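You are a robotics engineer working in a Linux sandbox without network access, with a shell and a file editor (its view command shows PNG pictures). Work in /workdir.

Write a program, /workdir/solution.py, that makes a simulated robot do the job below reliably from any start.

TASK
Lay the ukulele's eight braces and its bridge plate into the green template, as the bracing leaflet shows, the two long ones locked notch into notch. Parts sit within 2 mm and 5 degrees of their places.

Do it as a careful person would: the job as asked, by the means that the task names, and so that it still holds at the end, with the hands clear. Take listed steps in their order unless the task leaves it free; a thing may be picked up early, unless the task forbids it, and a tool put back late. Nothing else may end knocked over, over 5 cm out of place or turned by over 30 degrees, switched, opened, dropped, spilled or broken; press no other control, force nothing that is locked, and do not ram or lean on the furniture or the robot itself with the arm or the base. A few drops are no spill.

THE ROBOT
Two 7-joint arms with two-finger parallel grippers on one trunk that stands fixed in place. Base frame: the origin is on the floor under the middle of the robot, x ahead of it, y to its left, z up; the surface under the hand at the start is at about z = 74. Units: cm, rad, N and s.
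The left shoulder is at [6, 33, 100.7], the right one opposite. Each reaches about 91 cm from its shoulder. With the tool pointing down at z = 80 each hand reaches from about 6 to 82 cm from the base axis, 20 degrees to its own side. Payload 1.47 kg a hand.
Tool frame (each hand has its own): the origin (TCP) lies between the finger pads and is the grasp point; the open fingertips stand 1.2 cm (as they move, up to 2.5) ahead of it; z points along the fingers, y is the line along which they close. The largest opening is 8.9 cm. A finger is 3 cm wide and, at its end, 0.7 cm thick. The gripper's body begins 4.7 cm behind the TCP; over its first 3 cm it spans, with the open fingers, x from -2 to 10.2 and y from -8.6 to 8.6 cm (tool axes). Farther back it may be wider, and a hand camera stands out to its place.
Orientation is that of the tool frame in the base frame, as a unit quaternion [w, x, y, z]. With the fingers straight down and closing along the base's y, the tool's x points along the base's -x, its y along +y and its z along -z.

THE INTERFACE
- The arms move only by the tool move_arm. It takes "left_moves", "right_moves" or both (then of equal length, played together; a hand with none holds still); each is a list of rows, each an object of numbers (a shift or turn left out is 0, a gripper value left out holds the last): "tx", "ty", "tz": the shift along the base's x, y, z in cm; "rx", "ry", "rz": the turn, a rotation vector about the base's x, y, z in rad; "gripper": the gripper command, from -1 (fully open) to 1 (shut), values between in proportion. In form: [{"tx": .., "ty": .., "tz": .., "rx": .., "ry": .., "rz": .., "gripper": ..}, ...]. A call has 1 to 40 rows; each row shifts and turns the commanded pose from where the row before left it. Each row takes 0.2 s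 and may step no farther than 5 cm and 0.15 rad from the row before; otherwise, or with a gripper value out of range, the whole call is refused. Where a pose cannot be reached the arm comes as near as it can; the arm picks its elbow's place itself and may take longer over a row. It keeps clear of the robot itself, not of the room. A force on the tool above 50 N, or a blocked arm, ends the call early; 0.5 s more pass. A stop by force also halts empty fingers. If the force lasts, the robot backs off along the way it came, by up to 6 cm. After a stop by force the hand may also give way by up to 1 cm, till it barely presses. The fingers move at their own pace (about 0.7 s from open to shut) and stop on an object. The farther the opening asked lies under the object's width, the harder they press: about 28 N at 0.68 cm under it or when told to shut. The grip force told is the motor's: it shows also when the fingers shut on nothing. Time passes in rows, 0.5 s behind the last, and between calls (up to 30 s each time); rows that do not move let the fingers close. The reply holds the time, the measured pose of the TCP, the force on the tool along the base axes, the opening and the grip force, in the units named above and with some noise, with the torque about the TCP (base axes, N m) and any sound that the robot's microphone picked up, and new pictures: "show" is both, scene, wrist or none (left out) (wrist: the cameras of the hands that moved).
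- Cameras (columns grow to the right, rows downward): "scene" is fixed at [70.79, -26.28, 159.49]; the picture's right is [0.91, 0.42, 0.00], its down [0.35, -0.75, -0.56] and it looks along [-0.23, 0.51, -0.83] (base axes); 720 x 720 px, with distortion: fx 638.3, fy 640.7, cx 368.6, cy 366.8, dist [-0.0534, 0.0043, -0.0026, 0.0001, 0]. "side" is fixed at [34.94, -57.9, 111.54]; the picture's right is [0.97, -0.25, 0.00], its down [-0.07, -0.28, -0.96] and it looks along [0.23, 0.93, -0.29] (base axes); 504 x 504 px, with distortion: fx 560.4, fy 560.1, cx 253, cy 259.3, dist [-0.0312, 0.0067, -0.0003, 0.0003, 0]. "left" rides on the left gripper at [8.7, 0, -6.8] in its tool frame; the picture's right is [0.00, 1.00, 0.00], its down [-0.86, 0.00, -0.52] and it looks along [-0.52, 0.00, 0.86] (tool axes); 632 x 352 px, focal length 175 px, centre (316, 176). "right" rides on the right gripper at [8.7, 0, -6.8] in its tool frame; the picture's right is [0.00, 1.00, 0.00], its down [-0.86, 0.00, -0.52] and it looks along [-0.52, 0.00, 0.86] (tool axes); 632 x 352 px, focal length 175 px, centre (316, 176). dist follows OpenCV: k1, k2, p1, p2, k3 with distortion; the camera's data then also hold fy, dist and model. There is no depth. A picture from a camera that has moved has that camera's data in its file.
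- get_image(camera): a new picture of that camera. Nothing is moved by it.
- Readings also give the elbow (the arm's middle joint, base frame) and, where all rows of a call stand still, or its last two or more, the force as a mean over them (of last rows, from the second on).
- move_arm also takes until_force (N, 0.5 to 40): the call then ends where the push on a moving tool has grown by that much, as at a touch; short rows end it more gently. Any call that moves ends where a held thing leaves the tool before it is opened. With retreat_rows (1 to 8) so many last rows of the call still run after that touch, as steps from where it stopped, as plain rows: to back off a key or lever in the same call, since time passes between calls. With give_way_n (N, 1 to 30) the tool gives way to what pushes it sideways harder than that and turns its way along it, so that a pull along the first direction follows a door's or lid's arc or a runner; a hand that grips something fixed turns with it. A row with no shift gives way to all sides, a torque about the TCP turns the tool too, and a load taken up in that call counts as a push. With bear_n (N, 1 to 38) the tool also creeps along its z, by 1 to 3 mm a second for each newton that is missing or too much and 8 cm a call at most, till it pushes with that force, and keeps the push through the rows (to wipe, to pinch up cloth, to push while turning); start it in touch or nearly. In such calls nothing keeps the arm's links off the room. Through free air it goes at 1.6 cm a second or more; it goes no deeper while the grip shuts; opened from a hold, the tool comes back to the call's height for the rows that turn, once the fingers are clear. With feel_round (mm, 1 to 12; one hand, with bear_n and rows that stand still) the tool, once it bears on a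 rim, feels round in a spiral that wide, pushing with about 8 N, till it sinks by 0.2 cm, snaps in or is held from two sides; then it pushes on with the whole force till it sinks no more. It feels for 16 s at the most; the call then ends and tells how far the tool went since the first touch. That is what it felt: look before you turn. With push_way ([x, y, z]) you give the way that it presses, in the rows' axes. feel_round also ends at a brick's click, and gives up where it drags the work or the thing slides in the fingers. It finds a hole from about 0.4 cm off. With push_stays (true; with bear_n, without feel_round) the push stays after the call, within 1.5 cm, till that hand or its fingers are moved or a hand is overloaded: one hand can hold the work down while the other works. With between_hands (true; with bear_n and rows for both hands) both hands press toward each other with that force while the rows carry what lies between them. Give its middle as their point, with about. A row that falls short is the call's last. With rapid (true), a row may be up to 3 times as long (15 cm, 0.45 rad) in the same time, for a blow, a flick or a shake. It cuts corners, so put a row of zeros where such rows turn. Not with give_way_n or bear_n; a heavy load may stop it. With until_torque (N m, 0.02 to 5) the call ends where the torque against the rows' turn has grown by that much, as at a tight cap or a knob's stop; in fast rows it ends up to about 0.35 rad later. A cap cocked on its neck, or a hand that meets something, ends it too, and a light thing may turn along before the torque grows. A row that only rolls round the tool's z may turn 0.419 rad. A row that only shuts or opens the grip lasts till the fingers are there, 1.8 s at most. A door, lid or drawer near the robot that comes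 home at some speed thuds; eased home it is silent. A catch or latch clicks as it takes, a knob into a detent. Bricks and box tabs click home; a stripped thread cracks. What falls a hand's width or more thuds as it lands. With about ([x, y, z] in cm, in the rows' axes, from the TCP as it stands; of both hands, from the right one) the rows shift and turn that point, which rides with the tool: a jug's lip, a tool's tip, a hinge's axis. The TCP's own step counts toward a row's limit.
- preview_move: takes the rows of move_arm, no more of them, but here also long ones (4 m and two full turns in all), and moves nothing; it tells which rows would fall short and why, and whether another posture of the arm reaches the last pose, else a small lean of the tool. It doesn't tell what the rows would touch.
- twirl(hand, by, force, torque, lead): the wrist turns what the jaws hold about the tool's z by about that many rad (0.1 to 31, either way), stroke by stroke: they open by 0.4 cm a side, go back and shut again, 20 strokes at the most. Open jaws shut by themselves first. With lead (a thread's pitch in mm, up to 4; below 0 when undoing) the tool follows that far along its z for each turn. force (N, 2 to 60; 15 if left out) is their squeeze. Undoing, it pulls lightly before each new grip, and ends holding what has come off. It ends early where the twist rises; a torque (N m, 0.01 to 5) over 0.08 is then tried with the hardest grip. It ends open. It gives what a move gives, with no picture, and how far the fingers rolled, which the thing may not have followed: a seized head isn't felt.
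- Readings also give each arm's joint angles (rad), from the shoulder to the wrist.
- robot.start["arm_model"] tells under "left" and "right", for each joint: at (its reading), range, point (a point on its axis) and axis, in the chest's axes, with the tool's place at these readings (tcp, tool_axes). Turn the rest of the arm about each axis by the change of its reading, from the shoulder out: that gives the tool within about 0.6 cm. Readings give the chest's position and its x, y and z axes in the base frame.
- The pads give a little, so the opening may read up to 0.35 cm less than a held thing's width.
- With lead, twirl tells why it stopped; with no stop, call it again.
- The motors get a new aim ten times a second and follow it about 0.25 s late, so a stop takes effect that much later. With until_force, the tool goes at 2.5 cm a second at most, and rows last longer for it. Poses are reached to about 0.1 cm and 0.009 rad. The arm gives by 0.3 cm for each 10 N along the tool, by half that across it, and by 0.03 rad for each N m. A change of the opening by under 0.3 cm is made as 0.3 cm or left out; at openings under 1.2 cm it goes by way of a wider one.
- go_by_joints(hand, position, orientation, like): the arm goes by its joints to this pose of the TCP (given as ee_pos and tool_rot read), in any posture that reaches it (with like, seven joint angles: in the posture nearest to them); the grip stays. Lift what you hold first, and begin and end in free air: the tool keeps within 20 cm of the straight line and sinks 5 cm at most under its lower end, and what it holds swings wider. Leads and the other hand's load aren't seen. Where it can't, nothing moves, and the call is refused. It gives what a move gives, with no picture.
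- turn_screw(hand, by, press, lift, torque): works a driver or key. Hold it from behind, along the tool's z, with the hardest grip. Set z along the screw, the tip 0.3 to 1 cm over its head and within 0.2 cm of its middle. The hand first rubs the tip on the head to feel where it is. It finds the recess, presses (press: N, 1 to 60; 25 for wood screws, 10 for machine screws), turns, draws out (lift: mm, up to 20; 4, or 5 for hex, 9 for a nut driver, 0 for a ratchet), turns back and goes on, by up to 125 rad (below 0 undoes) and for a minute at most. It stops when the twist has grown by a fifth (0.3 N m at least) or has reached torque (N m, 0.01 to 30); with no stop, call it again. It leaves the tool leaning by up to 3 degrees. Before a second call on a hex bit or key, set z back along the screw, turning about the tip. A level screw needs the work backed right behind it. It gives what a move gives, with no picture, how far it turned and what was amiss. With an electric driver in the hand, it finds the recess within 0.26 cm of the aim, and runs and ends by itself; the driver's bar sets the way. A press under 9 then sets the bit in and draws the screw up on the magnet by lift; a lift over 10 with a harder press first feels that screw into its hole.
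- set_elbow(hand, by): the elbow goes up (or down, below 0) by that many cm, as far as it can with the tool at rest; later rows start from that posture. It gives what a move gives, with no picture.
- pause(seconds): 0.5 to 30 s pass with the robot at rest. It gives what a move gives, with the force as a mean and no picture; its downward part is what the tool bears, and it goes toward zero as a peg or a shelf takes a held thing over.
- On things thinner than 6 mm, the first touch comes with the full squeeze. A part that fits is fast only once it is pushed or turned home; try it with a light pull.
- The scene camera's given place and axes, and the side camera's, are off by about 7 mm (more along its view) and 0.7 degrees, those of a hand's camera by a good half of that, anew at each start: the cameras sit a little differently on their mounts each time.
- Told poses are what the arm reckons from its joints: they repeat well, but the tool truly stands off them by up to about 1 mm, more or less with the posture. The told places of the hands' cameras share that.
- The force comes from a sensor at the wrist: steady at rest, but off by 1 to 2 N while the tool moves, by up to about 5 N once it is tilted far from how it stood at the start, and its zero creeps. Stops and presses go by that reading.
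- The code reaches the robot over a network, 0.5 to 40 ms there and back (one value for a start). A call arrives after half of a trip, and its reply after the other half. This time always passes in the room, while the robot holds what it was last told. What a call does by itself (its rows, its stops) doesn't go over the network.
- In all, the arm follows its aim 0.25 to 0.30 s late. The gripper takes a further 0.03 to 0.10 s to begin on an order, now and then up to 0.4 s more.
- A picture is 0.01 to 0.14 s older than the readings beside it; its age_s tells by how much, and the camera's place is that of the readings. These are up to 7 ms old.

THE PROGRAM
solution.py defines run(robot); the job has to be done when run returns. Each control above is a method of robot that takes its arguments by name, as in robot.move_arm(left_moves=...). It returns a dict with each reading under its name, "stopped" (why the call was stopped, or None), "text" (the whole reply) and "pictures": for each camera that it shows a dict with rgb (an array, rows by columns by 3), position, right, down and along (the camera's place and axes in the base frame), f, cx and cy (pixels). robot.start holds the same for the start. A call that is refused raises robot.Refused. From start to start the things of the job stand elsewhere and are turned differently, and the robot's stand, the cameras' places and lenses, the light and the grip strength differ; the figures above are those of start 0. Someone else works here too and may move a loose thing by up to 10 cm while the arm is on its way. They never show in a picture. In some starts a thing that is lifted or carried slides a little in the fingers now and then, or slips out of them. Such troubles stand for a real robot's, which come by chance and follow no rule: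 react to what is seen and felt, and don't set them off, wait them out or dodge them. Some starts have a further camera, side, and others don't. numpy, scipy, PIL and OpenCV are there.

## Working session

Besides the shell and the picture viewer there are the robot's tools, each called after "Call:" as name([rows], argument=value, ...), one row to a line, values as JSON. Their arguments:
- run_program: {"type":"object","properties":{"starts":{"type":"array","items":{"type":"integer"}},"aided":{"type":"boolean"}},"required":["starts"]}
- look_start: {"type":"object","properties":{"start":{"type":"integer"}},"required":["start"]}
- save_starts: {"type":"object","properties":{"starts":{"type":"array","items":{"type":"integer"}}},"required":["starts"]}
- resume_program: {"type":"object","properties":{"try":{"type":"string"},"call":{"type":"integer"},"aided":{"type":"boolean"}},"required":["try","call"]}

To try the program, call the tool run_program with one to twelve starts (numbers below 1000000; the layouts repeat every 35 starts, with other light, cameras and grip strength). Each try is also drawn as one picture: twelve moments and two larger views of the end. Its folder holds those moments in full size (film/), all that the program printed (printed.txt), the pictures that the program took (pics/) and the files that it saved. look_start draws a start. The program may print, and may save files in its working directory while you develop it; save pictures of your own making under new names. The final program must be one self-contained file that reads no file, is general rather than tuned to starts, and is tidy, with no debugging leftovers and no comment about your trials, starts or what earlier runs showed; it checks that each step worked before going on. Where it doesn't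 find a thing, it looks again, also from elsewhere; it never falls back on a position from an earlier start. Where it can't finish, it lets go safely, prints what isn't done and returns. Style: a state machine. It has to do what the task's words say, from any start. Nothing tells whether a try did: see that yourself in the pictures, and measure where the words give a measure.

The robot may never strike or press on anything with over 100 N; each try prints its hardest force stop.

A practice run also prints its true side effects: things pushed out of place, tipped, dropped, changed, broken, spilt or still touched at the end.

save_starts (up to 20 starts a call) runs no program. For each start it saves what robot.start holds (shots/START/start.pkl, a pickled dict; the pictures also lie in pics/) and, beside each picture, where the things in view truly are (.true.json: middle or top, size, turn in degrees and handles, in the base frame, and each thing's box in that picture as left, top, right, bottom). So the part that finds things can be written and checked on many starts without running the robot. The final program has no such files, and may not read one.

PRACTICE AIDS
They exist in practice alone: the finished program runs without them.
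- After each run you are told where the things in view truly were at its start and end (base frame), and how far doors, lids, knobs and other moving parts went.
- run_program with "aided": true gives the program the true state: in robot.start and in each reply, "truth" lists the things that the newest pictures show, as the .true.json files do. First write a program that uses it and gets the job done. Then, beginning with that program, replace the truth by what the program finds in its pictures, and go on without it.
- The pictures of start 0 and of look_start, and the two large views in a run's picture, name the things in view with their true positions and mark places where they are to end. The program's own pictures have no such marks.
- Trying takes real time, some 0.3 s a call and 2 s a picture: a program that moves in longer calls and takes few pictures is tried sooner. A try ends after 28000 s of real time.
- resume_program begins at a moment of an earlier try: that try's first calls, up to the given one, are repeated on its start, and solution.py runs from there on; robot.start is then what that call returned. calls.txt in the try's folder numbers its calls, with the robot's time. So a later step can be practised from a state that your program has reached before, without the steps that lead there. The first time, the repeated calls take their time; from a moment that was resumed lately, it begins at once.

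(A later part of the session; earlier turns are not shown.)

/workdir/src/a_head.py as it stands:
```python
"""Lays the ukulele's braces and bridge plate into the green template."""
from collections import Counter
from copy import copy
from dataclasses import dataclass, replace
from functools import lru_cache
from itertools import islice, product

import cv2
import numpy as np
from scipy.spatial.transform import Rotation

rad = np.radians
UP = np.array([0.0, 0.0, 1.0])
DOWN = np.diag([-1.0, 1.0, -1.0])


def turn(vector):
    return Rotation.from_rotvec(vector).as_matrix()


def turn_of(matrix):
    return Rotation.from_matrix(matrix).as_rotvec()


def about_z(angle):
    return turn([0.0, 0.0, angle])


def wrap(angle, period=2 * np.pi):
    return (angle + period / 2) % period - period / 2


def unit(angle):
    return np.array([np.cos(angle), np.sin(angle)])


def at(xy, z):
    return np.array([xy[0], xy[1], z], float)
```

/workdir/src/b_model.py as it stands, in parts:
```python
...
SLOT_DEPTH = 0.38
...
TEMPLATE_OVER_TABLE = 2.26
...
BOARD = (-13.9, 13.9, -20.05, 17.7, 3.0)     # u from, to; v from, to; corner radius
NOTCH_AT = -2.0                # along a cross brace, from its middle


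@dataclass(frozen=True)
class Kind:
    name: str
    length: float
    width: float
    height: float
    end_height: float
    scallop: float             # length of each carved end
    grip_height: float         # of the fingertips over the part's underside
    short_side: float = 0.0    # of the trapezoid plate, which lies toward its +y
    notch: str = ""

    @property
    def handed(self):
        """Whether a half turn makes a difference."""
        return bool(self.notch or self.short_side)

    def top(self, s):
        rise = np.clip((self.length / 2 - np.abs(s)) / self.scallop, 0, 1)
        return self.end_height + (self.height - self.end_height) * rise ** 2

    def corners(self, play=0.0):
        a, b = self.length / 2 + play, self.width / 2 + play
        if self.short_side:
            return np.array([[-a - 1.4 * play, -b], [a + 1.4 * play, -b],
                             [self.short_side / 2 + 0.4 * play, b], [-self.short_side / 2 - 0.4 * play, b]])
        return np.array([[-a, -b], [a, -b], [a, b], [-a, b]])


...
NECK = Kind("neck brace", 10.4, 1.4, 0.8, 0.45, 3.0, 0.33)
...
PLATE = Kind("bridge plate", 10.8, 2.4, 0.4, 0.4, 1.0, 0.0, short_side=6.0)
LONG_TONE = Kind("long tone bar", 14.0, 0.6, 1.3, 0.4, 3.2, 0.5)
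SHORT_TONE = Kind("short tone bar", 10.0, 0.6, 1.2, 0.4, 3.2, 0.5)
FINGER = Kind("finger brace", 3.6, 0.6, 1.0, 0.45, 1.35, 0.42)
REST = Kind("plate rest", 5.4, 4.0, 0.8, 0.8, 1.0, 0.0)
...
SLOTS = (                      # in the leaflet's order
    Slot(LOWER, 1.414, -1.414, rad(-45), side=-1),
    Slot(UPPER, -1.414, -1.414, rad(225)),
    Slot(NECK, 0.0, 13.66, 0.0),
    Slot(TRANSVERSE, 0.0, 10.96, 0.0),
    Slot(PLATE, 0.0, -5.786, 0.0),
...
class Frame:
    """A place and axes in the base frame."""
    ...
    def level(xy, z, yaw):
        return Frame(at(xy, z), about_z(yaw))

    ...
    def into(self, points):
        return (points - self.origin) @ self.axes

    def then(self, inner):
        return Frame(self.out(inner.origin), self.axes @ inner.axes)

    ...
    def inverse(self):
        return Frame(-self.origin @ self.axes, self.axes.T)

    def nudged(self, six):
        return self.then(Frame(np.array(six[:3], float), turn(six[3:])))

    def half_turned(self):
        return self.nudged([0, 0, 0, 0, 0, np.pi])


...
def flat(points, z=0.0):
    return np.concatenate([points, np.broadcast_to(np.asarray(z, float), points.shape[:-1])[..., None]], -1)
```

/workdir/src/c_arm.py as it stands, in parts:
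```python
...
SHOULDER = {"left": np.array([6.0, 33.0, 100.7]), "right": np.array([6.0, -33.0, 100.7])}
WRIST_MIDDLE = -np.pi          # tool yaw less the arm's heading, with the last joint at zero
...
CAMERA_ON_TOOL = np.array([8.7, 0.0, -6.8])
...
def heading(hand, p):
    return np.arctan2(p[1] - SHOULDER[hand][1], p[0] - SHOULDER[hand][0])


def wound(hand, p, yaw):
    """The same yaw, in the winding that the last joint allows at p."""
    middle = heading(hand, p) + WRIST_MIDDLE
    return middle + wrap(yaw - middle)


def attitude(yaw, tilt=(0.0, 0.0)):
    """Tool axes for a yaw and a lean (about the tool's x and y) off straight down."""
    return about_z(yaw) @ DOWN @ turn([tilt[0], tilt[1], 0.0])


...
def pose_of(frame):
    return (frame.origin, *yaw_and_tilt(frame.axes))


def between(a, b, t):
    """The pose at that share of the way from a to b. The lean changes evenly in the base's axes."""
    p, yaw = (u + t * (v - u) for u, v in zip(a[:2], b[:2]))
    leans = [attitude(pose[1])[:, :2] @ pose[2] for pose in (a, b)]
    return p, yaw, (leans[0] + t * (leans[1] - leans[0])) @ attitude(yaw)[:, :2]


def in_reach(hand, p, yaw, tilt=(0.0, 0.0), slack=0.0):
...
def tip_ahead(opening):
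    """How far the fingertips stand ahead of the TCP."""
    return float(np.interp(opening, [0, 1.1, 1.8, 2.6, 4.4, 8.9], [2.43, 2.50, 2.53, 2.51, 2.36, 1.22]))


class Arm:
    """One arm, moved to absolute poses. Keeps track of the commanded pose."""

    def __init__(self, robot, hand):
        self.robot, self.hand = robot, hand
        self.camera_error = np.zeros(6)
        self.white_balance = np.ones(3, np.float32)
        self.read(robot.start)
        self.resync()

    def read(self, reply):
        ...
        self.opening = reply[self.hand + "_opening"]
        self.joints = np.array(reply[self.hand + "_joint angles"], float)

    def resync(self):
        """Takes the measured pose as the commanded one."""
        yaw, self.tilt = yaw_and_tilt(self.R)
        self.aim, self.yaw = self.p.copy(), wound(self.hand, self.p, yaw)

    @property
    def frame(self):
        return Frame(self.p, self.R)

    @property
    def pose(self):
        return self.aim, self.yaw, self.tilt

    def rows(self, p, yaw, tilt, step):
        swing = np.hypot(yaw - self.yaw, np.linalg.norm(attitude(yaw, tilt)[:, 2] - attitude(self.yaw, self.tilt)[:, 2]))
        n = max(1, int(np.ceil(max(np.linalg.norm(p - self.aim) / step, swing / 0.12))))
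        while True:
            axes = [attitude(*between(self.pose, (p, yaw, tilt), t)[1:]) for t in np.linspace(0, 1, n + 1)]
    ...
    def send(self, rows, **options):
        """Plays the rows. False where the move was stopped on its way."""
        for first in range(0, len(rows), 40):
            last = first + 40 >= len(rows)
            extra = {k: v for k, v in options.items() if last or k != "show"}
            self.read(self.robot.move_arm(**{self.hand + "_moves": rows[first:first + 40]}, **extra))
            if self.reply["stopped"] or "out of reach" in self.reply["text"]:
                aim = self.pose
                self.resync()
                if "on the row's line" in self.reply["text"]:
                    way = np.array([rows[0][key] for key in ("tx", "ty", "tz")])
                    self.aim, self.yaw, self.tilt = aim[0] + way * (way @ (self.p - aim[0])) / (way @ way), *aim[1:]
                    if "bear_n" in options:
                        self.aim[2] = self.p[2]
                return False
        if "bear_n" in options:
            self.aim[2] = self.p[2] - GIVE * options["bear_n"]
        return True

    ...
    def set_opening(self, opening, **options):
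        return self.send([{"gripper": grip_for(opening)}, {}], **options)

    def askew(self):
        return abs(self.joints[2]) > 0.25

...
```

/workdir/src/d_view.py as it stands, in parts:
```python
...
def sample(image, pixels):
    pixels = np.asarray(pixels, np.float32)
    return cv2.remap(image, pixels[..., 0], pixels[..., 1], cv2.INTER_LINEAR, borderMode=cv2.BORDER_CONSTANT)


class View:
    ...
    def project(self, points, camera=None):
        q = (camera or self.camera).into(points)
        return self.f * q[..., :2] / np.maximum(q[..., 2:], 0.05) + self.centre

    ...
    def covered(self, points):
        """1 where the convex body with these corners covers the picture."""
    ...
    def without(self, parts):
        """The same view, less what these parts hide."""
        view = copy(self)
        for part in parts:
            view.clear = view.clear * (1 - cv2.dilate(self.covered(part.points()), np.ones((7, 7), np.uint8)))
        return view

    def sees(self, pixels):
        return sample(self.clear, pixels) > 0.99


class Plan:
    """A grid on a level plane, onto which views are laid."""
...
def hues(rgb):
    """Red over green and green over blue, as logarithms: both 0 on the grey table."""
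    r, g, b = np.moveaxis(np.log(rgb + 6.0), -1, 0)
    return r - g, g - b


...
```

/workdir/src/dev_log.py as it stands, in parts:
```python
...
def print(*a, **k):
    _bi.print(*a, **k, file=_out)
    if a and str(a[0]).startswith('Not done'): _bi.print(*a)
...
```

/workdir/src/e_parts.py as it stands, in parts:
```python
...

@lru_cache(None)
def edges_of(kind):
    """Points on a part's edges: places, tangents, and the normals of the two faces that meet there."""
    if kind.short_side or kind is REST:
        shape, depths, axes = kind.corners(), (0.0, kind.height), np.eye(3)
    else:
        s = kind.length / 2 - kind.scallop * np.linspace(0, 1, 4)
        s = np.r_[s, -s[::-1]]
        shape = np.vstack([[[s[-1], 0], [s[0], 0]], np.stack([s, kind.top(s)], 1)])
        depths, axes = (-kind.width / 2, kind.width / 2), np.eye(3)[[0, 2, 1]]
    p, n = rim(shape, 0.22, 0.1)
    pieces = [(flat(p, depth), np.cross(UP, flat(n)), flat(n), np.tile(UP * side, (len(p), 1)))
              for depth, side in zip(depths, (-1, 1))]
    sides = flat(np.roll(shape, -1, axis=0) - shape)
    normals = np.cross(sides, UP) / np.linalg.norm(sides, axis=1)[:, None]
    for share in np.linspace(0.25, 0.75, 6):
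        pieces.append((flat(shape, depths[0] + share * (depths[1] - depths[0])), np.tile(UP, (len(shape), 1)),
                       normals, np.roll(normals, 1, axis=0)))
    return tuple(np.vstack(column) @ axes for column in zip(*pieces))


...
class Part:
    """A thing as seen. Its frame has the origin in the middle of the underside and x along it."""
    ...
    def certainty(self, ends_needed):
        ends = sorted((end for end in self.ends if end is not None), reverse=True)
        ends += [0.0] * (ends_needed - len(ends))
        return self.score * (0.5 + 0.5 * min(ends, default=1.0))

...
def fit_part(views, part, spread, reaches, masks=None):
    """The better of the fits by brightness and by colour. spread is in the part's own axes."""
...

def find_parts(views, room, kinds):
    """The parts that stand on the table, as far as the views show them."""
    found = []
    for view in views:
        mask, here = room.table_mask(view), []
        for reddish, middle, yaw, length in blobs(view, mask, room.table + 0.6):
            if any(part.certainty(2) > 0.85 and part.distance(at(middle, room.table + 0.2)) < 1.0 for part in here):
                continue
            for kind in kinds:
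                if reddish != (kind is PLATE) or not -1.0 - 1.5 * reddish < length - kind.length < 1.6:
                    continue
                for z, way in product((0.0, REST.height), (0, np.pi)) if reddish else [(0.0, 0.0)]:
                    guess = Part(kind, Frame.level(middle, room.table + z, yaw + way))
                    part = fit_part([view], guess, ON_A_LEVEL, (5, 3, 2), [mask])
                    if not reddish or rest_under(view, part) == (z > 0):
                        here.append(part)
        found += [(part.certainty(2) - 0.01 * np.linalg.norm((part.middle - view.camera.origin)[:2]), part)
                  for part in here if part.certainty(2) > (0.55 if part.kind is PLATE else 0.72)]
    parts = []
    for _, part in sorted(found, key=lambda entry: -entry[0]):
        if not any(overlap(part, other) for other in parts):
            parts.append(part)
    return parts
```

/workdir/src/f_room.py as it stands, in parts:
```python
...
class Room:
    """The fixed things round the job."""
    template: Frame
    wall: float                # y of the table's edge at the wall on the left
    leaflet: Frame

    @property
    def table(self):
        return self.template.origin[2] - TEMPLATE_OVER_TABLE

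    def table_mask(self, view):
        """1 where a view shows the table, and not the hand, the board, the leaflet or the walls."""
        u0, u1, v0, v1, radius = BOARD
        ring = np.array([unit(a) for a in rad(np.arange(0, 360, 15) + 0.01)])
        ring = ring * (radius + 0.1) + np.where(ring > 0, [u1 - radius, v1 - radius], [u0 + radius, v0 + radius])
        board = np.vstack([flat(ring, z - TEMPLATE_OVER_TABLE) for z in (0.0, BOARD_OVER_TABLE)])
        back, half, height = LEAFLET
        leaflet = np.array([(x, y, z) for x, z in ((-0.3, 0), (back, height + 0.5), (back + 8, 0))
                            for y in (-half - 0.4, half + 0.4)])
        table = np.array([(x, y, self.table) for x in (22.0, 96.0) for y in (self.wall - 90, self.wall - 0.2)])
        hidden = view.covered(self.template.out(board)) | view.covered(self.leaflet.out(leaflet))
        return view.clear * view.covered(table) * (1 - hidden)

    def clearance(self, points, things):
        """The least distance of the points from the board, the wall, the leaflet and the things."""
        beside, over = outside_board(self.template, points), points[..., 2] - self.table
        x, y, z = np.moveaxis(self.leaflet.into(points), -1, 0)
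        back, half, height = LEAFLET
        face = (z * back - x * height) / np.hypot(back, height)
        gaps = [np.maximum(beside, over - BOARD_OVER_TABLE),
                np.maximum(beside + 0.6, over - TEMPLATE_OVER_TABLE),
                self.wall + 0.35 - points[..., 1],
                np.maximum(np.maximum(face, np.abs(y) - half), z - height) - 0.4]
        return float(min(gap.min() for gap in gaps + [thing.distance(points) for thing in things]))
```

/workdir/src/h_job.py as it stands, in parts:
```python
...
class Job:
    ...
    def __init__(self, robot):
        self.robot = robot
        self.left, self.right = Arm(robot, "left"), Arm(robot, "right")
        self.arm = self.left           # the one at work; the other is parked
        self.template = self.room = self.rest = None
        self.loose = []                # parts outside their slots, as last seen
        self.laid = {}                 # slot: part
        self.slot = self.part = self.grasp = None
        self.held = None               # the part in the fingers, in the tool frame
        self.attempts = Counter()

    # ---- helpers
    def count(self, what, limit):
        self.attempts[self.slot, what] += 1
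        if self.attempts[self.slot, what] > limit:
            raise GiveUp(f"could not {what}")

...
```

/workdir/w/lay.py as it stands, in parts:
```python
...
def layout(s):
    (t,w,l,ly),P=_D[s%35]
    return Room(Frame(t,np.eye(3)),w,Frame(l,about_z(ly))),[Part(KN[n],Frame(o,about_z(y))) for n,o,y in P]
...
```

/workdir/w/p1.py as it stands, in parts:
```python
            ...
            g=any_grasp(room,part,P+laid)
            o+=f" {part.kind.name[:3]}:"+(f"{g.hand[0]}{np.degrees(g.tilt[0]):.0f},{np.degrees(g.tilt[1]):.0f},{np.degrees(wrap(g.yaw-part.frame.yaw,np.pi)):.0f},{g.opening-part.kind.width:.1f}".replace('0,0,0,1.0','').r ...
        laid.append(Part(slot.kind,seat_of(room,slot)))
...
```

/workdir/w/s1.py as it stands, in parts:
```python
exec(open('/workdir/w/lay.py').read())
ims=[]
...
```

```bash
cd /workdir; cp -r src src_bak1; python3 - <<'E'
def sub(p,a,b,n=1):
    s=open(p).read(); assert s.count(a)>=1,(p,a); open(p,'w').write(s.replace(a,b) if n==0 else s.replace(a,b,n))
p='src/b_model.py'
sub(p,'''NOTCH_AT = -2.0 ''','''# The template's edge: its distance from the origin every 10 degrees, from the neck round to the tail.
TEMPLATE_EDGE = (15.9, 16.0, 16.3, 15.9, 14.4, 11.9, 9.5, 8.3, 8.0, 8.2, 9.0, 10.7, 13.5, 16.1, 17.7, 18.4, 18.6, 18.5, 18.3)
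NOTCH_AT = -2.0 ''')
sub(p,'''    notch: str = ""

    @property
    def handed(self):
        """Whether a half turn makes a difference."""
        return bool(self.notch or self.short_side)
''','''    notch: str = ""
    toppled: "Kind" = None     # the brace that this is, lying on its side with its top toward +y

    @property
    def standing(self):
        return self.toppled or self

    @property
    def handed(self):
        """Whether a half turn makes a difference."""
        return bool(self.notch or self.short_side or self.toppled)
''')
sub(p,'''

@dataclass(frozen=True)
class Slot:''','''

@lru_cache(None)
def postures(kind):
    """A part standing, and on its side if it can lie so."""
    if kind is PLATE:
        return (kind,)
    return kind, Kind(kind.name, kind.length, kind.height, kind.width, kind.width, kind.scallop, 0.1, toppled=kind)


@dataclass(frozen=True)
class Slot:''')

p='src/c_arm.py'
sub(p,'''class Arm:
    """One arm, moved to absolute poses. Keeps track of the commanded pose."""
''','''class Slipped(Exception):
    """The held part has left the fingers."""


class Arm:
    """One arm, moved to absolute poses. Keeps track of the commanded pose."""
''')
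sub(p,'''        self.camera_error = np.zeros(6)
''','''        self.held = None               # the part in the fingers, in the tool frame
        self.camera_error = np.zeros(6)
''')
sub(p,'''            if self.reply["stopped"] or "out of reach" in self.reply["text"]:
                aim = self.pose
                self.resync()
                if "on the row's line"''','''            if self.held and (self.opening < 0.2 or "left the tool" in (self.reply["stopped"] or "")):
                self.resync()
                raise Slipped
            if self.reply["stopped"] or "out of reach" in self.reply["text"]:
                aim = self.pose
                self.resync()
                if "on the row's line"''')
sub(p,'''    def askew(self):''','''    def let_go(self, gap):
        self.held = None
        self.set_opening(self.opening + 2 * gap)

    def back_off(self, by):
        return self.shift(-by * self.R[:, 2], step=2.5)

    def feel_down(self, distance, force=2.5):
        """Sinks slowly. True if it touched something."""
        return not self.shift(-distance * UP, step=0.12, until_force=force)

    def askew(self):''')

p='src/e_parts.py'
sub(p,'''        s = kind.length / 2 - kind.scallop * np.linspace(0, 1, 4)
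        s = np.r_[s, -s[::-1]]
        shape = np.vstack([[[s[-1], 0], [s[0], 0]], np.stack([s, kind.top(s)], 1)])
        depths, axes = (-kind.width / 2, kind.width / 2), np.eye(3)[[0, 2, 1]]
''','''        s = kind.length / 2 - kind.scallop * np.linspace(0, 1, 4)
        s = np.r_[s, -s[::-1]]
        shape = np.vstack([[[s[-1], 0], [s[0], 0]], np.stack([s, kind.standing.top(s)], 1)])
        depths, axes = (-kind.width / 2, kind.width / 2), np.eye(3)[[0, 2, 1]]
        if kind.toppled:
            shape, depths, axes = shape - [0.0, kind.width / 2], (0.0, kind.height), np.eye(3)
''')
sub(p,'''    @property
    def upright(self):
        return self.frame.axes[2, 2] > 0.9

''','')
sub(p,'''                for z, way in product((0.0, REST.height), (0, np.pi)) if reddish else [(0.0, 0.0)]:
                    guess = Part(kind, Frame.level(middle, room.table + z, yaw + way))
''','''                for z, way in product((0.0, REST.height)[:1 + reddish], ways_round(kind)):
                    guess = Part(kind, Frame.level(middle, room.table + z, yaw + way))
''')
sub(p,'''def find_parts(views, room, kinds):
    """The parts that stand on the table, as far as the views show them."""''','''def ways_round(kind):
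    """The yaws at which a part's outline differs."""
    return (0.0, np.pi) if kind.short_side or kind.toppled else (0.0,)


def find_parts(views, room, kinds):
    """The parts that lie flat on the table, as far as the views show them."""''')
s=open(p).read()
s+='''
def without_marks(view, template):
    """The same view, less the template's pale slots and the pale band round it."""
    marks = np.zeros(view.clear.shape, np.uint8)
    for slot in SLOTS:
        marks |= view.covered(template.out(np.vstack([flat(slot.corners(), z) for z in (0.0, -SLOT_DEPTH)])))
    radii = np.r_[TEMPLATE_EDGE, TEMPLATE_EDGE[-2::-1]]
    edge = radii[:, None] * unit(rad(np.arange(90, 451, 10))).T
    for a, b in zip(edge, edge[1:]):
        out = (b - a)[::-1] * [1, -1] / np.linalg.norm(b - a)
        marks |= view.covered(template.out(flat(np.array([a - 0.1 * out, b - 0.1 * out, a + 0.7 * out, b + 0.7 * out]), -0.3)))
    view = copy(view)
    view.clear = view.clear * (1 - cv2.dilate(marks, np.ones((4, 4), np.uint8)))
    return view


def likely_places(views, kind, place, table):
    """Level frames on the part's top at which the views agree on an unexplained strip of its colour."""
    x, y, reach, cell = *place[:2], 9.0 + kind.length / 2, 0.15
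    size, found = int(kind.length / cell / 2) + 12, []
    for z in table + np.arange(0.6, 4.5, 0.6):
        plan, votes = Plan(x - reach, x + reach, y - reach, y + reach, z, cell), 0.0
        for view in views:
            pixels = view.project(plan.points)
            colours = cv2.GaussianBlur(sample(view.rgb, pixels), (0, 0), 0.7)
            red, yellow = hues(colours)
            bright = cv2.morphologyEx(np.log(colours[..., 1] + 6), cv2.MORPH_TOPHAT, np.ones((23, 23), np.uint8))
            fits = (red > 0.15) & (yellow < 0.5 * red) if kind is PLATE else (bright > 0.18) & (yellow > 0.12)
            votes = votes + view.sees(pixels) * (fits - 0.3)
        votes = np.pad(votes / len(views), size).astype(np.float32)
        for yaw in np.arange(0, np.pi, 0.5 / kind.length):
            pattern = np.zeros((2 * size + 1, 2 * size + 1), np.float32)
            for length, value in ((kind.length + 3, -0.5), (kind.length, 1.0)):
                corners = replace(kind, length=length, short_side=0.0).corners() @ about_z(yaw)[:2, :2].T / cell + size
                cv2.fillConvexPoly(pattern, (corners * 16).round().astype(np.int32), value, shift=4)
            _, score, _, where = cv2.minMaxLoc(cv2.matchTemplate(votes, pattern / (pattern > 0).sum(), cv2.TM_CCORR))
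            found.append((score, Frame.level(plan.place(where), z, yaw)))
    best = []
    for score, frame in sorted(found, key=lambda entry: -entry[0]):
        if score > 0.1 and all(np.linalg.norm(frame.origin - other.origin) > 0.5
                               or abs(wrap(frame.yaw - other.yaw, np.pi)) > 0.3 for other in best):
            best.append(frame)
    return best[:4]


def find_stray(views, room, kind, place, things):
    """A part near that place that may lie at a slant, on the board or on other parts; None if unseen."""
    views = [view.without(things) for view in views]
    for view in views:
        view.clear = room.table_mask(view, and_board=True)
    if kind is not PLATE:
        views = [without_marks(view, room.template) for view in views]
    fits = []
    for top in likely_places(views, kind, place, room.table):
        for posture in postures(kind):
            for way in ways_round(posture):
                guess = Part(posture, top.nudged([0, 0, -posture.height, 0, 0, way]))
                fits.append(fit_part(views, guess, np.array([0.5, 0.5, 0.6, 0.1, 0.12, 0.1]), (8, 5, 3, 2, 2)))
    best = max(fits, key=lambda part: part.certainty(1), default=None)
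    return best if best and best.certainty(1) > 0.45 else None

'''
open(p,'w').write(s)

p='src/f_room.py'
sub(p,'''    def table_mask(self, view):
        """1 where a view shows the table, and not the hand, the board, the leaflet or the walls."""''','''    def table_mask(self, view, and_board=False):
        """1 where a view shows the table, and not the hand, the leaflet, the walls or the board."""''')
sub(p,'''        hidden = view.covered(self.template.out(board)) | view.covered(self.leaflet.out(leaflet))
''','''        hidden = view.covered(self.leaflet.out(leaflet))
        if not and_board:
            hidden |= view.covered(self.template.out(board))
''')
sub(p,'''    leaflet: Frame

''','''    leaflet: Frame
    sunk: float = 0.0          # how far fingertips that feel their way may be planned below the board's top

''')
sub(p,"points[..., 2] - self.table\n","points[..., 2] - self.table + self.sunk\n")
E
cat > src/g_plan.py <<'E'

# ---------------------------------------------------------------- choosing grasps

LOOK_FROM = 4.5                # how far back along its fingers the hand looks before it grasps
RELEASE_GAP = 0.35
CARRY_OVER_TEMPLATE = 2.0
HANDS_APART = 3.8              # along a brace that goes from hand to hand
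HUB = {"left": (-10.0, 0.0, 0.0), "right": (-12.0, -28.0, 0.0)}      # open air, in the template frame


def block(xs, ys, zs):
    return np.array(list(product(xs, ys, zs)), float)


def finger_points(opening):
    """The fingertips, in the tool frame."""
    tip, half = tip_ahead(opening), opening / 2
    return block(np.linspace(-1.5, 1.5, 7), (-half - 0.7, -half, half, half + 0.7), (tip, tip - 0.6))


@lru_cache(None)
def hand_points(opening):
    """The surface of the hand with its camera, in the tool frame."""
    tip, half = tip_ahead(opening), opening / 2
    across, widest = np.linspace(-1.5, 1.5, 5), 5.1 + 0.8 * half
    pieces = [finger_points(opening)]
    for y, z in ((half + 1.3, tip - 1.2), (half + 1.3, tip - 2.4), (half + 1.7, tip - 3.8),
                 ((half + 1.7 + widest) / 2, tip - 5.0), (widest, tip - 6.2), (widest, tip - 7.5)):
        pieces.append(block(across, (-y, y), (z,)))
    pieces.append(block((-2.2, 2.2), (-5.3, 0, 5.3), (-4.7, -8.0)))
    pieces.append(block((-5.7,), (-2.5, 2.5), (-7.5, -13.0)))
    pieces.append(block((7.0, 10.6), (-2.3, 2.3), (-5.0, -9.0)))
    pieces += [flat(np.array([5.6 * unit(a) for a in rad(np.arange(0, 360, 30))]), z) for z in (-13.0, -19.0, -26.0)]
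    return np.vstack(pieces)


@dataclass
class Grasp:
    hand: str
    p: np.ndarray
    yaw: float
    tilt: tuple
    opening: float
    direct: bool = False       # whether the part can go from it straight into its slot, or into the other hand
    drag: np.ndarray = None    # for shut fingers on the part's top: how far they draw it along

    @property
    def frame(self):
        return Frame(self.p, attitude(self.yaw, self.tilt))

    @property
    def pose(self):
        return self.p, self.yaw, self.tilt

    def lookout(self, room, part):
        """A pose short of the grasp, with the camera as nearly over the part's end as there is room for."""
        ahead = self.frame.axes[:, 0] * [1, 1, 0]
        ahead /= np.linalg.norm(ahead)
        p = self.backed_off(LOOK_FROM)
        short = (self.frame.axes @ CAMERA_ON_TOOL + p) @ ahead + 0.5 - (part.points() @ ahead).max()
        for share in (1.0, 0.6, 0.3):
            there = replace(self, p=p - share * max(short, 0.0) * ahead)
            if in_reach(self.hand, *there.pose) and there.clearance(room, []) > min(1.0, self.clearance(room, [])):
                return there
        return replace(self, p=p)

    def backed_off(self, by):
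        return self.p - by * self.frame.axes[:, 2]

    def reachable(self):
        return all(in_reach(self.hand, self.backed_off(by), self.yaw, self.tilt) for by in (0.0, LOOK_FROM))

    def clearance(self, room, things):
        return room.clearance(self.frame.out(hand_points(round(self.opening, 1))), things)

    def carried(self, source, target):
        """The same hold on a part that has gone from one level frame to another."""
        return replace(self, p=target.out(source.into(self.p)), yaw=self.yaw + target.yaw - source.yaw)


def plumb_grasp(part, hand, flip, along, gap, aside=0.0, higher=0.0):
    """Straight down across the part, with a gap on either side."""
    opening = part.kind.width + 2 * gap
    p = part.frame.out(np.array([along, aside, part.kind.grip_height + higher])) + tip_ahead(opening) * UP
    return Grasp(hand, p, part.frame.yaw + flip * np.pi, (0.0, 0.0), opening)


def leaning_grasp(part, hand, yaw, tilt, along, gap, lowest):
    """The fingers round the part at a lean, their lowest corner that high over its underside.

    None where too little of the part comes between them."""
    axes, points, opening = attitude(yaw, tilt), part.points(), part.kind.width + 2 * gap
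    floor = part.frame.out(np.array([along, 0.0, 0.0]))[2]
    shares = np.linspace(0, 1, 6)[:, None, None]
    points = (points + shares * (part.frame.out(edges_of(part.kind)[0] * [1, 1, 0]) - points)).reshape(-1, 3)
    corner = np.array([-np.clip(4 * axes[2, 0], -1.2, 1.2), 0.0, tip_ahead(opening)])
    p = part.frame.out(np.array([along, 0.0, 0.3])) - axes @ corner
    for _ in range(3):
        p[2] = floor + lowest - (finger_points(opening) @ axes[2]).min()
        q = (points - p) @ axes
        q = q[(np.abs(q[:, 0]) < 1.6) & (q[:, 2] < tip_ahead(opening) + 0.1)]
        if len(q) < 4:
            return None
        opening = max(np.ptp(q[:, 1]), part.kind.width) + 2 * gap
        p = p + axes[:, 1] * (q[:, 1].max() + q[:, 1].min()) / 2
    p[2] = floor + lowest - (finger_points(opening) @ axes[2]).min()
    q = (points - p) @ axes
    deep = q[(np.abs(q[:, 0]) < 1.4) & (q[:, 2] < tip_ahead(opening) - min(0.3, part.kind.height / 2))]
    sides = part.frame.into(deep @ axes.T + p)[:, 1]
    if len(deep) < 4 or np.ptp(sides) < 0.9 * part.kind.width:
        return None
    return Grasp(hand, p, yaw, tilt, float(opening))


def places_along(kind):
    """Where along a part it may be held, the best first."""
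    limit = 0.3 if kind is PLATE or kind.standing is FINGER else kind.length / 2 - kind.scallop + 0.3 + (kind is NECK)
    places = [s for s in np.arange(-7.0, 7.1, 0.5) if abs(s) <= limit]
    return sorted((s for s in places if not (kind.notch and abs(s - NOTCH_AT) < 1.0)), key=abs)


def seat_of(room, slot):
    return room.template.then(Frame.level((slot.u, slot.v), -SLOT_DEPTH, slot.angle))


def seating(room, part, grasp, slot, laid):
    """The level frame in which the left hand, holding the part so, can lay it into the slot."""
    seat, best = seat_of(room, slot), None
    for frame in [seat] + [seat.half_turned()] * (not part.kind.handed):
        there = grasp.carried(part.frame, frame)
        points = there.frame.out(hand_points(round(part.kind.width + 2 * RELEASE_GAP, 1)))
        twist = abs(wrap(there.yaw - heading("left", there.p) - WRIST_MIDDLE))
        if there.reachable() and all(other.distance(points).min() > 0.3 for other in laid):
            best = min(best or (np.inf, None), (twist, frame), key=lambda entry: entry[0])
    return best and best[1]


def direct_grasp(room, part, slot, things, laid):
    """A plumb grasp by the left hand that also suits the slot; for a toppled brace, one that suits the other hand."""
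    if part.kind.toppled:
        along = 1.35 if part.kind.toppled is FINGER else HANDS_APART / 2
        grasps = [plumb_grasp(part, hand, flip, side * along, 0.6) for hand, flip in (("right", 1), ("left", 0))
                  for side in (1, -1)]
        return next((replace(grasp, direct=True) for grasp in grasps
                     if grasp.reachable() and grasp.clearance(room, things) > 0.35), None)
    spare = max(0.0, part.kind.height - part.kind.grip_height - 0.55)
    options = []
    for (gap, need, cost), along, flip in product(((0.6, 0.35, 0), (0.4, 0.25, 3), (0.27, 0.14, 6)),
                                                  places_along(part.kind), (0, 1)):
        for aside, higher in ((0, 0), (0, spare), (0.1, spare), (-0.1, spare)):
            options.append((cost + abs(along) + 3 * higher + 10 * abs(aside), gap, need, along, flip, aside, higher))
    for _, gap, need, along, flip, aside, higher in sorted(options):
        grasp = plumb_grasp(part, "left", flip, along, gap, aside, higher)
        if grasp.reachable() and grasp.clearance(room, things) > need and seating(room, part, grasp, slot, laid):
            return replace(grasp, direct=True)
    return None


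def any_grasp(room, part, things, gap, need):
    """The least leaning grasp, by either hand, that will do to move the part somewhere better."""
    leans = product(range(-30, 31, 5), range(-48, 49, 8), range(-30, 31, 10))
    lows = (0.0,) if part.kind is PLATE else (0.15, 0.45)
    for roll, pitch, turned in sorted(leans, key=lambda lean: np.abs(lean) @ [1.0, 0.4, 0.7]):
        for hand, flip in product(("right", "left"), (0, 1)):
            yaw, tilt = part.frame.yaw + flip * np.pi + rad(turned), (rad(roll), rad(pitch))
            axes = attitude(yaw, tilt)
            for along in (along for along in places_along(part.kind) if along % 1 == 0):
                rough = Grasp(hand, part.frame.out(np.array([along, 0.0, 0.8])) - 2.5 * axes[:, 2], yaw, tilt, 1.2)
                if not in_reach(hand, rough.p, yaw, tilt, 1.5) or rough.clearance(room, []) < need - 0.9:
                    continue
                for lowest in lows:
                    grasp = leaning_grasp(part, hand, yaw, tilt, along, gap, lowest)
                    if grasp and grasp.reachable() and grasp.clearance(room, things) > need:
                        return grasp
    return None


def stray_grasps(room, part, things):
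    """Plumb grasps of a part that lies on the board or on other things, the best first."""
    room, kind, options = replace(room, sunk=1.2), part.kind, []
    limit = max(kind.length / 2 - 1.5, 1.5)
    for gap, along, higher in product((0.7, 0.4), np.linspace(-limit, limit, 9), {0.0, max(kind.height - kind.grip_height - 0.5, 0)}):
        for hand, flip in product(("left", "right"), (0, 1)):
            grasp = plumb_grasp(part, hand, flip, along, gap, higher=higher * (kind.top(along) > kind.height - 0.2))
            grasp.p[2] -= max(0.0, kind.grip_height + 0.45 - kind.top(max(abs(along) - 1.0, 0.0))) * (kind is not PLATE)
            if grasp.reachable():
                twist = abs(wrap(grasp.yaw - heading(hand, grasp.p) - WRIST_MIDDLE))
                cost = 0.4 * abs(along) / limit + 0.3 * higher - gap + 0.02 * twist + 0.1 * (hand == "right")
                options.append((cost - 2 * min(grasp.clearance(room, things), 0.4), grasp))
    return [grasp for _, grasp in sorted(options, key=lambda option: option[0])]


def touches(room, part, things):
    """Ways to press the shut fingers on the part's top, the plainest first."""
    leans = {(roll * size, pitch * size) for roll, pitch in product((-1, 0, 1), repeat=2) for size in (10, 20, 30, 40)}
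    ends, options = max(places_along(part.kind)), []
    for (roll, pitch), turned, along, aside in product(sorted(leans), range(0, 360, 30), {0.0, -ends, ends},
                                                       (0.0, -0.3, 0.3) if part.kind.width > 1 else (0.0,)):
        yaw, tilt = part.frame.yaw + rad(turned), (rad(roll), rad(pitch))
        tips = finger_points(0.0) @ attitude(yaw, tilt).T
        p = part.frame.out(np.array([along, aside, part.kind.height])) - tips[tips[:, 2] < tips[:, 2].min() + 0.01].mean(0)
        hands = [touch for touch in (Grasp(hand, p, yaw, tilt, 0.0) for hand in ("left", "right")) if touch.reachable()]
        clearance = hands[0].clearance(room, things) if hands else 0.0
        cost = abs(roll) + abs(pitch) + 0.1 * abs(wrap(turned, 180)) + 30 * abs(aside) + 8 * abs(along)
        options += [(cost - 80 * min(clearance, 0.6), touch) for touch in hands if clearance > 0.15]
    return [touch for _, touch in sorted(options, key=lambda option: option[0])]


def elbow_room(room, part, things):
    """How clear of all else the best plumb grasp of the part is, less something where it is out of reach."""
    best = -np.inf
    for flip, along in product((0, 1), (along for along in places_along(part.kind) if along % 2 == 0)):
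        grasp = plumb_grasp(part, "left", flip, along, 0.6)
        away = min(np.linalg.norm((grasp.p - shoulder)[:2]) for shoulder in SHOULDER.values())
        best = max(best, min(grasp.clearance(room, things), 0.9) - 0.1 * max(away - 68.0, 0.0))
    return best


def any_drag(room, part, things):
    """A touch on the part's top that draws it along the table to where there is more room to grasp it."""
    points = part.points()
    gap = min(room.clearance(points, things), 0.4) - 0.05
    now, shifts = elbow_room(room, part, things), []
    for angle in rad(np.arange(0, 360, 10)):
        if abs(np.sin(angle)) * part.kind.height > 0.8 * part.kind.width:        # it would roll over
            continue
        for distance in np.arange(1.0, 15.0):
            shift = flat(distance * unit(part.frame.yaw + angle))
            if room.clearance(points + shift, things) < gap:
                break
            gain = elbow_room(room, Part(part.kind, Frame(part.frame.origin + shift, part.frame.axes)), things) - now
            if gain > 0.2:
                shifts.append((0.04 * distance - gain, tuple(shift)))
    options = touches(room, part, things)[:150] if shifts else []
    for (_, shift), touch in product(sorted(shifts)[:40], options):
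        way = (replace(touch, p=touch.p + share * np.array(shift)) for share in (1.0, 0.75, 0.5, 0.25))
        if all(step.reachable() and step.clearance(room, things) > 0.15 for step in way):
            return replace(touch, drag=np.array(shift))
    return None


def meeting(room, lying, hand, along):
    """Where a toppled brace is held out to the other hand: its frame, and that hand's grasp and hold on it."""
    right, kind = hand == "right", lying.toppled
    place = room.template.out(np.array([-19.0, -25.0, 3.5]))
    offered = Frame(at((place[0], 0.0), place[2]), about_z(0.0 if right else np.pi) @ turn([np.pi / 4, 0.0, 0.0]))
    standing = offered.nudged([0.0, -kind.height / 2, kind.width / 2, -np.pi / 2, 0.0, 0.0])
    opening = kind.width + 1.2
    tool = Frame(np.array([along - np.sign(along) * HANDS_APART, 0.0, 0.15 + tip_ahead(kind.width)]), attitude(np.pi * right))
    return offered, Grasp("left" if right else "right", *pose_of(standing.then(tool)), opening), Part(kind, tool.inverse())


def clear_route(room, arm, goal):
    """Poses by which the hand and its load get to the goal pose, clear of the room on the way."""
    points = hand_points(round(arm.opening, 1))
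    if arm.held:
        points = np.vstack([points, arm.held.points()[::5]])
    start = arm.pose
    goal = (goal[0], wound(arm.hand, goal[0], goal[1]), np.array(goal[2], float))
    lowest = min((points @ attitude(*pose[1:])[2]).min() for pose in (start, goal))
    height = max(goal[0][2], room.template.origin[2] + CARRY_OVER_TEMPLATE + (not arm.held) - lowest)
    start = (at(start[0], max(start[0][2], height)), *start[1:])
    end = (at(goal[0], height), *goal[1:])
    hub = at(room.template.out(np.array(HUB[arm.hand])), height)
    routes = [[end], [(start[0], *end[1:]), end], [(end[0], *start[1:]), end],
              [(hub, *start[1:]), (hub, *end[1:]), end]]

    def clearance(route):
        least = np.inf
        for a, b in zip([start] + route, route):
            for t in np.linspace(0, 1, 2 + int(np.linalg.norm(b[0] - a[0]) / 2 + abs(b[1] - a[1]) / 0.1)):
                p, yaw, tilt = between(a, b, t)
                least = min(least, room.clearance(p + points @ attitude(yaw, tilt).T, []),
                            9 if in_reach(arm.hand, p, yaw, tilt, 0.7) else -0.2)
        return least

    enough = min(1.5, clearance([start]), room.clearance(end[0] + points @ attitude(*end[1:]).T, [])) - 0.1
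    return [start] + max(routes, key=lambda route: min(clearance(route), enough)) + [goal]


def parking_place(room, arm, slot, things, laid):
    """Where on the open table the hand can put its part down, best for a direct grasp."""
    kind, now = arm.held.kind, arm.frame.then(arm.held.frame)
    spots = [room.template.out(np.array([u, v, -TEMPLATE_OVER_TABLE]))
             for u in np.arange(-29.0, -3.0, 3.0) for v in np.arange(-35.0, 22.0, 3.0)]
    options = [(np.linalg.norm(spot - now.origin) + 6 * abs(angle), tuple(spot), angle)
               for spot in spots for angle in rad(np.arange(-180, 180, 30))]
    free = None
    for _, spot, angle in sorted(options):
        there = Part(kind, Frame.level(spot, room.table, now.yaw + angle))
        grasp = Grasp(arm.hand, *pose_of(there.frame.then(arm.held.frame.inverse())), kind.width + 1.5)
        if grasp.reachable() and room.clearance(there.points(), things) > 2.5 and grasp.clearance(room, things) > 1.5:
            free = free or there
            if in_reach("left", there.middle + 3 * UP, np.pi, slack=-3.0) and direct_grasp(room, there, slot, things, laid):
                return there
    return free

E
sed -i 's/import islice, product/import product/' src/a_head.py
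cat > w/p2.py <<'E'
exec(open('/workdir/w/lay.py').read())
from multiprocessing import Pool
def one(s):
    room,P=layout(s); laid=[]; o=f'{s}'
    for slot in SLOTS:
        c=[p for p in P if p.kind is slot.kind]
        if not c: o+=' ?'; continue
        part=c[0]; P=[p for p in P if p is not part]; T=[t for t in P+laid if t.kind is not REST or part.kind is not PLATE]
        for it in range(4):
            t0=time.time()
            if direct_grasp(room,part,slot,T,laid): o+=' .'; break
            g=any_grasp(room,part,T,.5,.3) or any_drag(room,part,T) or any_grasp(room,part,T,.28,.12)
            if g is None: o+=' NONE'; break
            o+=f" {part.kind.name[:3]}:{g.hand[0]}"+(f"{np.degrees(g.tilt[0]):.0f},{np.degrees(g.tilt[1]):.0f},{np.degrees(wrap(g.yaw-part.frame.yaw,np.pi)):.0f}".replace('0,0,0','').replace('0,0,-0',''))+(f'({time.time()-t0:.0f}s)' if time.time()-t0>3 else '')
            if g.drag is None: break
            o+=f'DRAG{g.drag[0]:.1f},{g.drag[1]:.1f}'; part=Part(part.kind,Frame(part.frame.origin+g.drag,part.frame.axes))
        laid.append(Part(slot.kind,seat_of(room,slot)))
    return o
for o in Pool(4).map(one,range(35)): print(o)
E
nproc; OMP_NUM_THREADS=1 python3 w/p2.py
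```

```text
2
0 . . . . bri:r . . . .
1 . . . . . lon:r . fin:r .
2 . . . . . . . fin:l0,-10,60(4s)DRAG-4.2,-2.6 . fin:r
3 . . nec:l3(11s)DRAG-1.3,-3.8 . . bri:r . . . .
4 low:l-2 . . . bri:r0,-8,0 . . . .
5 low:l-5,0,0 . . . bri:r0,-24,0 . . . .
6 . . . . bri:r . sho:r-5,48,-30 . .
7 . . . . . . sho:l0,8,0 . .
8 . . nec:l0,10,0(13s)DRAG2.3,1.9 . . bri:r . . . fin:r0,-10,-30(4s)DRAG4.3,-2.6 .
9 low:l25,0,0 . . . bri:r0,-40,-10 . . . fin:r0,-32,0
10 . . . . bri:r . . . fin:l-5,-16,0
11 . . nec:l0,48,30 . . . . . .
12 low:l1 . . . . . . fin:r0,8,0 fin:r
13 low:l-25,0,0 . nec:l(14s)DRAG3.5,1.9 . . bri:r . . . fin:r
14 . . . . bri:l0,-24,0 . . fin:r fin:r
15 . . . . . . . fin:l0,-8,0 fin:r-5,-16,0
16 low:l-2 . . . bri:r . . . .
17 low:l-25,0,0 . . . . . sho:r-5,0,0 . .
18 low:l-1 . . . bri:r0,-16,0 . . . fin:r0,-32,0
19 . . nec:l-2(7s)DRAG-4.7,-3.7 . . bri:r . . . .
20 . . . . bri:r . sho:r0,24,0 . .
21 low:l-1 . nec:l(12s)DRAG-3.7,1.6 . . bri:l0,-16,0 . . . .
22 . . . . . . sho:l5,32,0 . .
23 low:l2 . . . bri:r . . fin:r-5,-8,0 .
24 . . . . . . . fin:r .
25 . . . . . . . . fin:r
26 low:l15,0,0 . . . bri:r . . fin:r0,-8,0 .
27 . . . . . . . . fin:l5,40,20
28 . upp:l2 . . . . sho:r fin:r .
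29 low:l10,8,0 . . . bri:r . . . .
30 . . . . bri:r0,-16,0 lon:l-1(4s)DRAG-0.3,0.9 NONE . . .
31 low:l-2 . . . . . sho:r fin:r0,24,0 .
32 . . nec:l0,-10,-90(12s)DRAG-3.0,-0.1 . . bri:r0,-16,0 . . . .
33 low:l-15,0,0 . . . . . . . .
34 . . . . . . . fin:r .
```

```bash
cd /workdir; cat > w/p3.py <<'E'
exec(open('/workdir/w/lay.py').read())
room,P=layout(30); part=[p for p in P if p.kind is LONG_TONE][0]; T=[p for p in P if p.kind in(REST,FINGER,SHORT_TONE)]
print(part.middle,np.degrees(part.frame.yaw),room.leaflet.origin,np.degrees(room.leaflet.yaw),room.clearance(part.points(),T),elbow_room(room,part,T),[t.middle for t in T])
for d in range(1,16):
    sh=flat(d*unit(part.frame.yaw))*-np.sign(np.sin(part.frame.yaw)); q=Part(part.kind,Frame(part.frame.origin+sh,part.frame.axes))
    print(d,round(room.clearance(q.points(),T),2),round(elbow_room(room,q,T),2))
tt=touches(room,part,T); print(len(tt)); 
for t in tt[:8]: print(t.hand,t.p,np.degrees(wrap(t.yaw-part.frame.yaw)),np.degrees(t.tilt))
E
python3 w/p3.py
```

```text
[76.9  18.3  74.65] -89.99999999999999 [78.8 28.9 74. ] -0.5 0.7000000000000082 -1.5450985301191318 [array([58.4,  4.6, 74.6]), array([51.2,  2.9, 74.5]), array([62.7, -8.3, 74.5]), array([73.5,  1.4, 74.4])]
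1 0.7 -1.57
2 0.7 -1.59
3 0.7 -1.62
4 0.7 -1.65
5 0.7 -1.68
6 0.7 -1.71
7 0.7 -1.74
8 0.46 -1.14
9 0.07 -0.84
10 0.06 -1.14
11 0.07 -0.84
12 0.06 -1.14
13 0.07 -0.84
14 0.06 -1.02
15 0.08 -0.4
128
left [77.167 18.3   77.815] 0.0 [-10.   0.]
left [77.167 18.3   77.815] -180.0 [10.  0.]
left [76.727 18.3   77.823] 0.0 [-20.   0.]
left [76.727 18.3   77.823] -180.0 [20.  0.]
left [77.147 17.253 78.036] 0.0 [-10. -10.]
left [77.147 17.253 78.036] -180.0 [10. 10.]
left [77.147 19.347 78.036] 0.0 [-10.  10.]
left [77.147 19.347 78.036] -180.0 [ 10. -10.]
```

```bash
cd /workdir; python3 - <<'E'
p='src/g_plan.py'; s=open(p).read()
a=s.index('def elbow_room'); b=s.index('def any_drag')
s=s[:a]+'''def elbow_room(room, part, things):
    """How clear of all else the best of a few grasps of the part is, less something for a lean or a long reach."""
    best = -np.inf
    places = [along for along in places_along(part.kind) if along % 2 == 0]
    for (roll, pitch), flip, along in product(((0, 0), (15, 0), (-15, 0), (0, 30), (0, -30)), (0, 1), places):
        most = 0.9 - 0.02 * abs(roll) - 0.01 * abs(pitch)
        if most <= best:
            break
        yaw, tilt = part.frame.yaw + flip * np.pi, (rad(roll), rad(pitch))
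        p = part.frame.out(np.array([along, 0.0, 0.5 + 0.025 * abs(pitch)])) - 2.5 * attitude(yaw, tilt)[:, 2]
        clearance = min(Grasp("left", p, yaw, tilt, part.kind.width + 1.0).clearance(room, things), most)
        if clearance > best:
            best = max(best, clearance - 1.0 * (not any(in_reach(hand, p, yaw, tilt) for hand in SHOULDER)))
    return best


'''+s[b:]
s=s.replace('''        for distance in np.arange(1.0, 15.0):
            shift = flat(distance * unit(part.frame.yaw + angle))
            if room.clearance(points + shift, things) < gap:
                break
''','''        for distance in range(1, 15):
            shift = flat(distance * unit(part.frame.yaw + angle))
            if room.clearance(points + shift, things) < gap:
                break
            if distance > 4 and distance % 2:
                continue
''').replace("shifts.append((0.04 * distance - gain, tuple(shift)))","shifts.append((0.04 * distance - gain - (now + gain > 0.35), tuple(shift)))")
s=s.replace('''def any_grasp(room, part, things, gap, need):
    """The least leaning grasp, by either hand, that will do to move the part somewhere better."""
    leans = product(range(-30, 31, 5), range(-48, 49, 8), range(-30, 31, 10))
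''','''def any_grasp(room, part, things, gap, need, limit):
    """The least leaning grasp, by either hand, that will do to move the part somewhere better."""
    leans = [(np.abs(lean) @ [1.0, 0.4, 0.7], *lean)
             for lean in product(range(-30, 31, 5), range(-48, 49, 8), range(-30, 31, 10))]
''').replace("for roll, pitch, turned in sorted(leans, key=lambda lean: np.abs(lean) @ [1.0, 0.4, 0.7]):","for _, roll, pitch, turned in sorted(lean for lean in leans if lean[0] <= limit):")
open(p,'w').write(s)
p='w/p2.py'; s=open(p).read()
s=s.replace("any_grasp(room,part,T,.5,.3)","any_grasp(room,part,T,.5,.3,30)").replace("any_grasp(room,part,T,.28,.12)","any_grasp(room,part,T,.28,.12,99)").replace(".replace('0,0,0','').replace('0,0,-0','')","").replace('Pool(4)','Pool(2)').replace(": print(o)",":\n    if 'DRAG' in o or 'NONE' in o: print(o)")
open(p,'w').write(s)
E
OMP_NUM_THREADS=1 python3 w/p2.py
```

```text
2 . . . . . . . fin:l0,-10,60DRAG-5.6,-2.2 . fin:r0,0,0
3 . . nec:l30,0,0(5s)DRAG-1.3,-3.8 . . bri:r0,0,0 . . . .
6 . . . . bri:r0,0,0 . sho:r-40,0,30DRAG-5.3,-10.8 sho:r-15,0,0 . .
8 . . nec:l0,0,0(5s)DRAG1.3,1.5 . . bri:r0,0,0 . . . fin:r0,-10,-30DRAG3.4,-2.1 .
11 . . nec:l30,0,0(5s)DRAG-1.6,-3.7 . . . . . . .
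13 low:l-25,0,0 . nec:l0,0,0(6s)DRAG-0.5,0.9 . . bri:r0,0,0 . . . fin:r0,0,0
19 . . nec:l-20,0,0(4s)DRAG-1.5,-3.7 . . bri:r0,0,0 . . . .
21 low:l-10,0,0 . nec:l0,0,0(6s)DRAG-1.4,1.4 . . bri:l0,-16,0 . . . .
27 . . . . . . . . fin:l-30,0,0DRAG-1.8,5.7 fin:l15,0,0
30 . . . . bri:r0,-16,0 lon:l-10,0,0DRAG0.0,-6.0 lon:l-15,-8,0 . . .
32 . . nec:l0,-10,-90(8s)DRAG-3.0,-0.1 . . bri:r0,-16,0 . . . .
```

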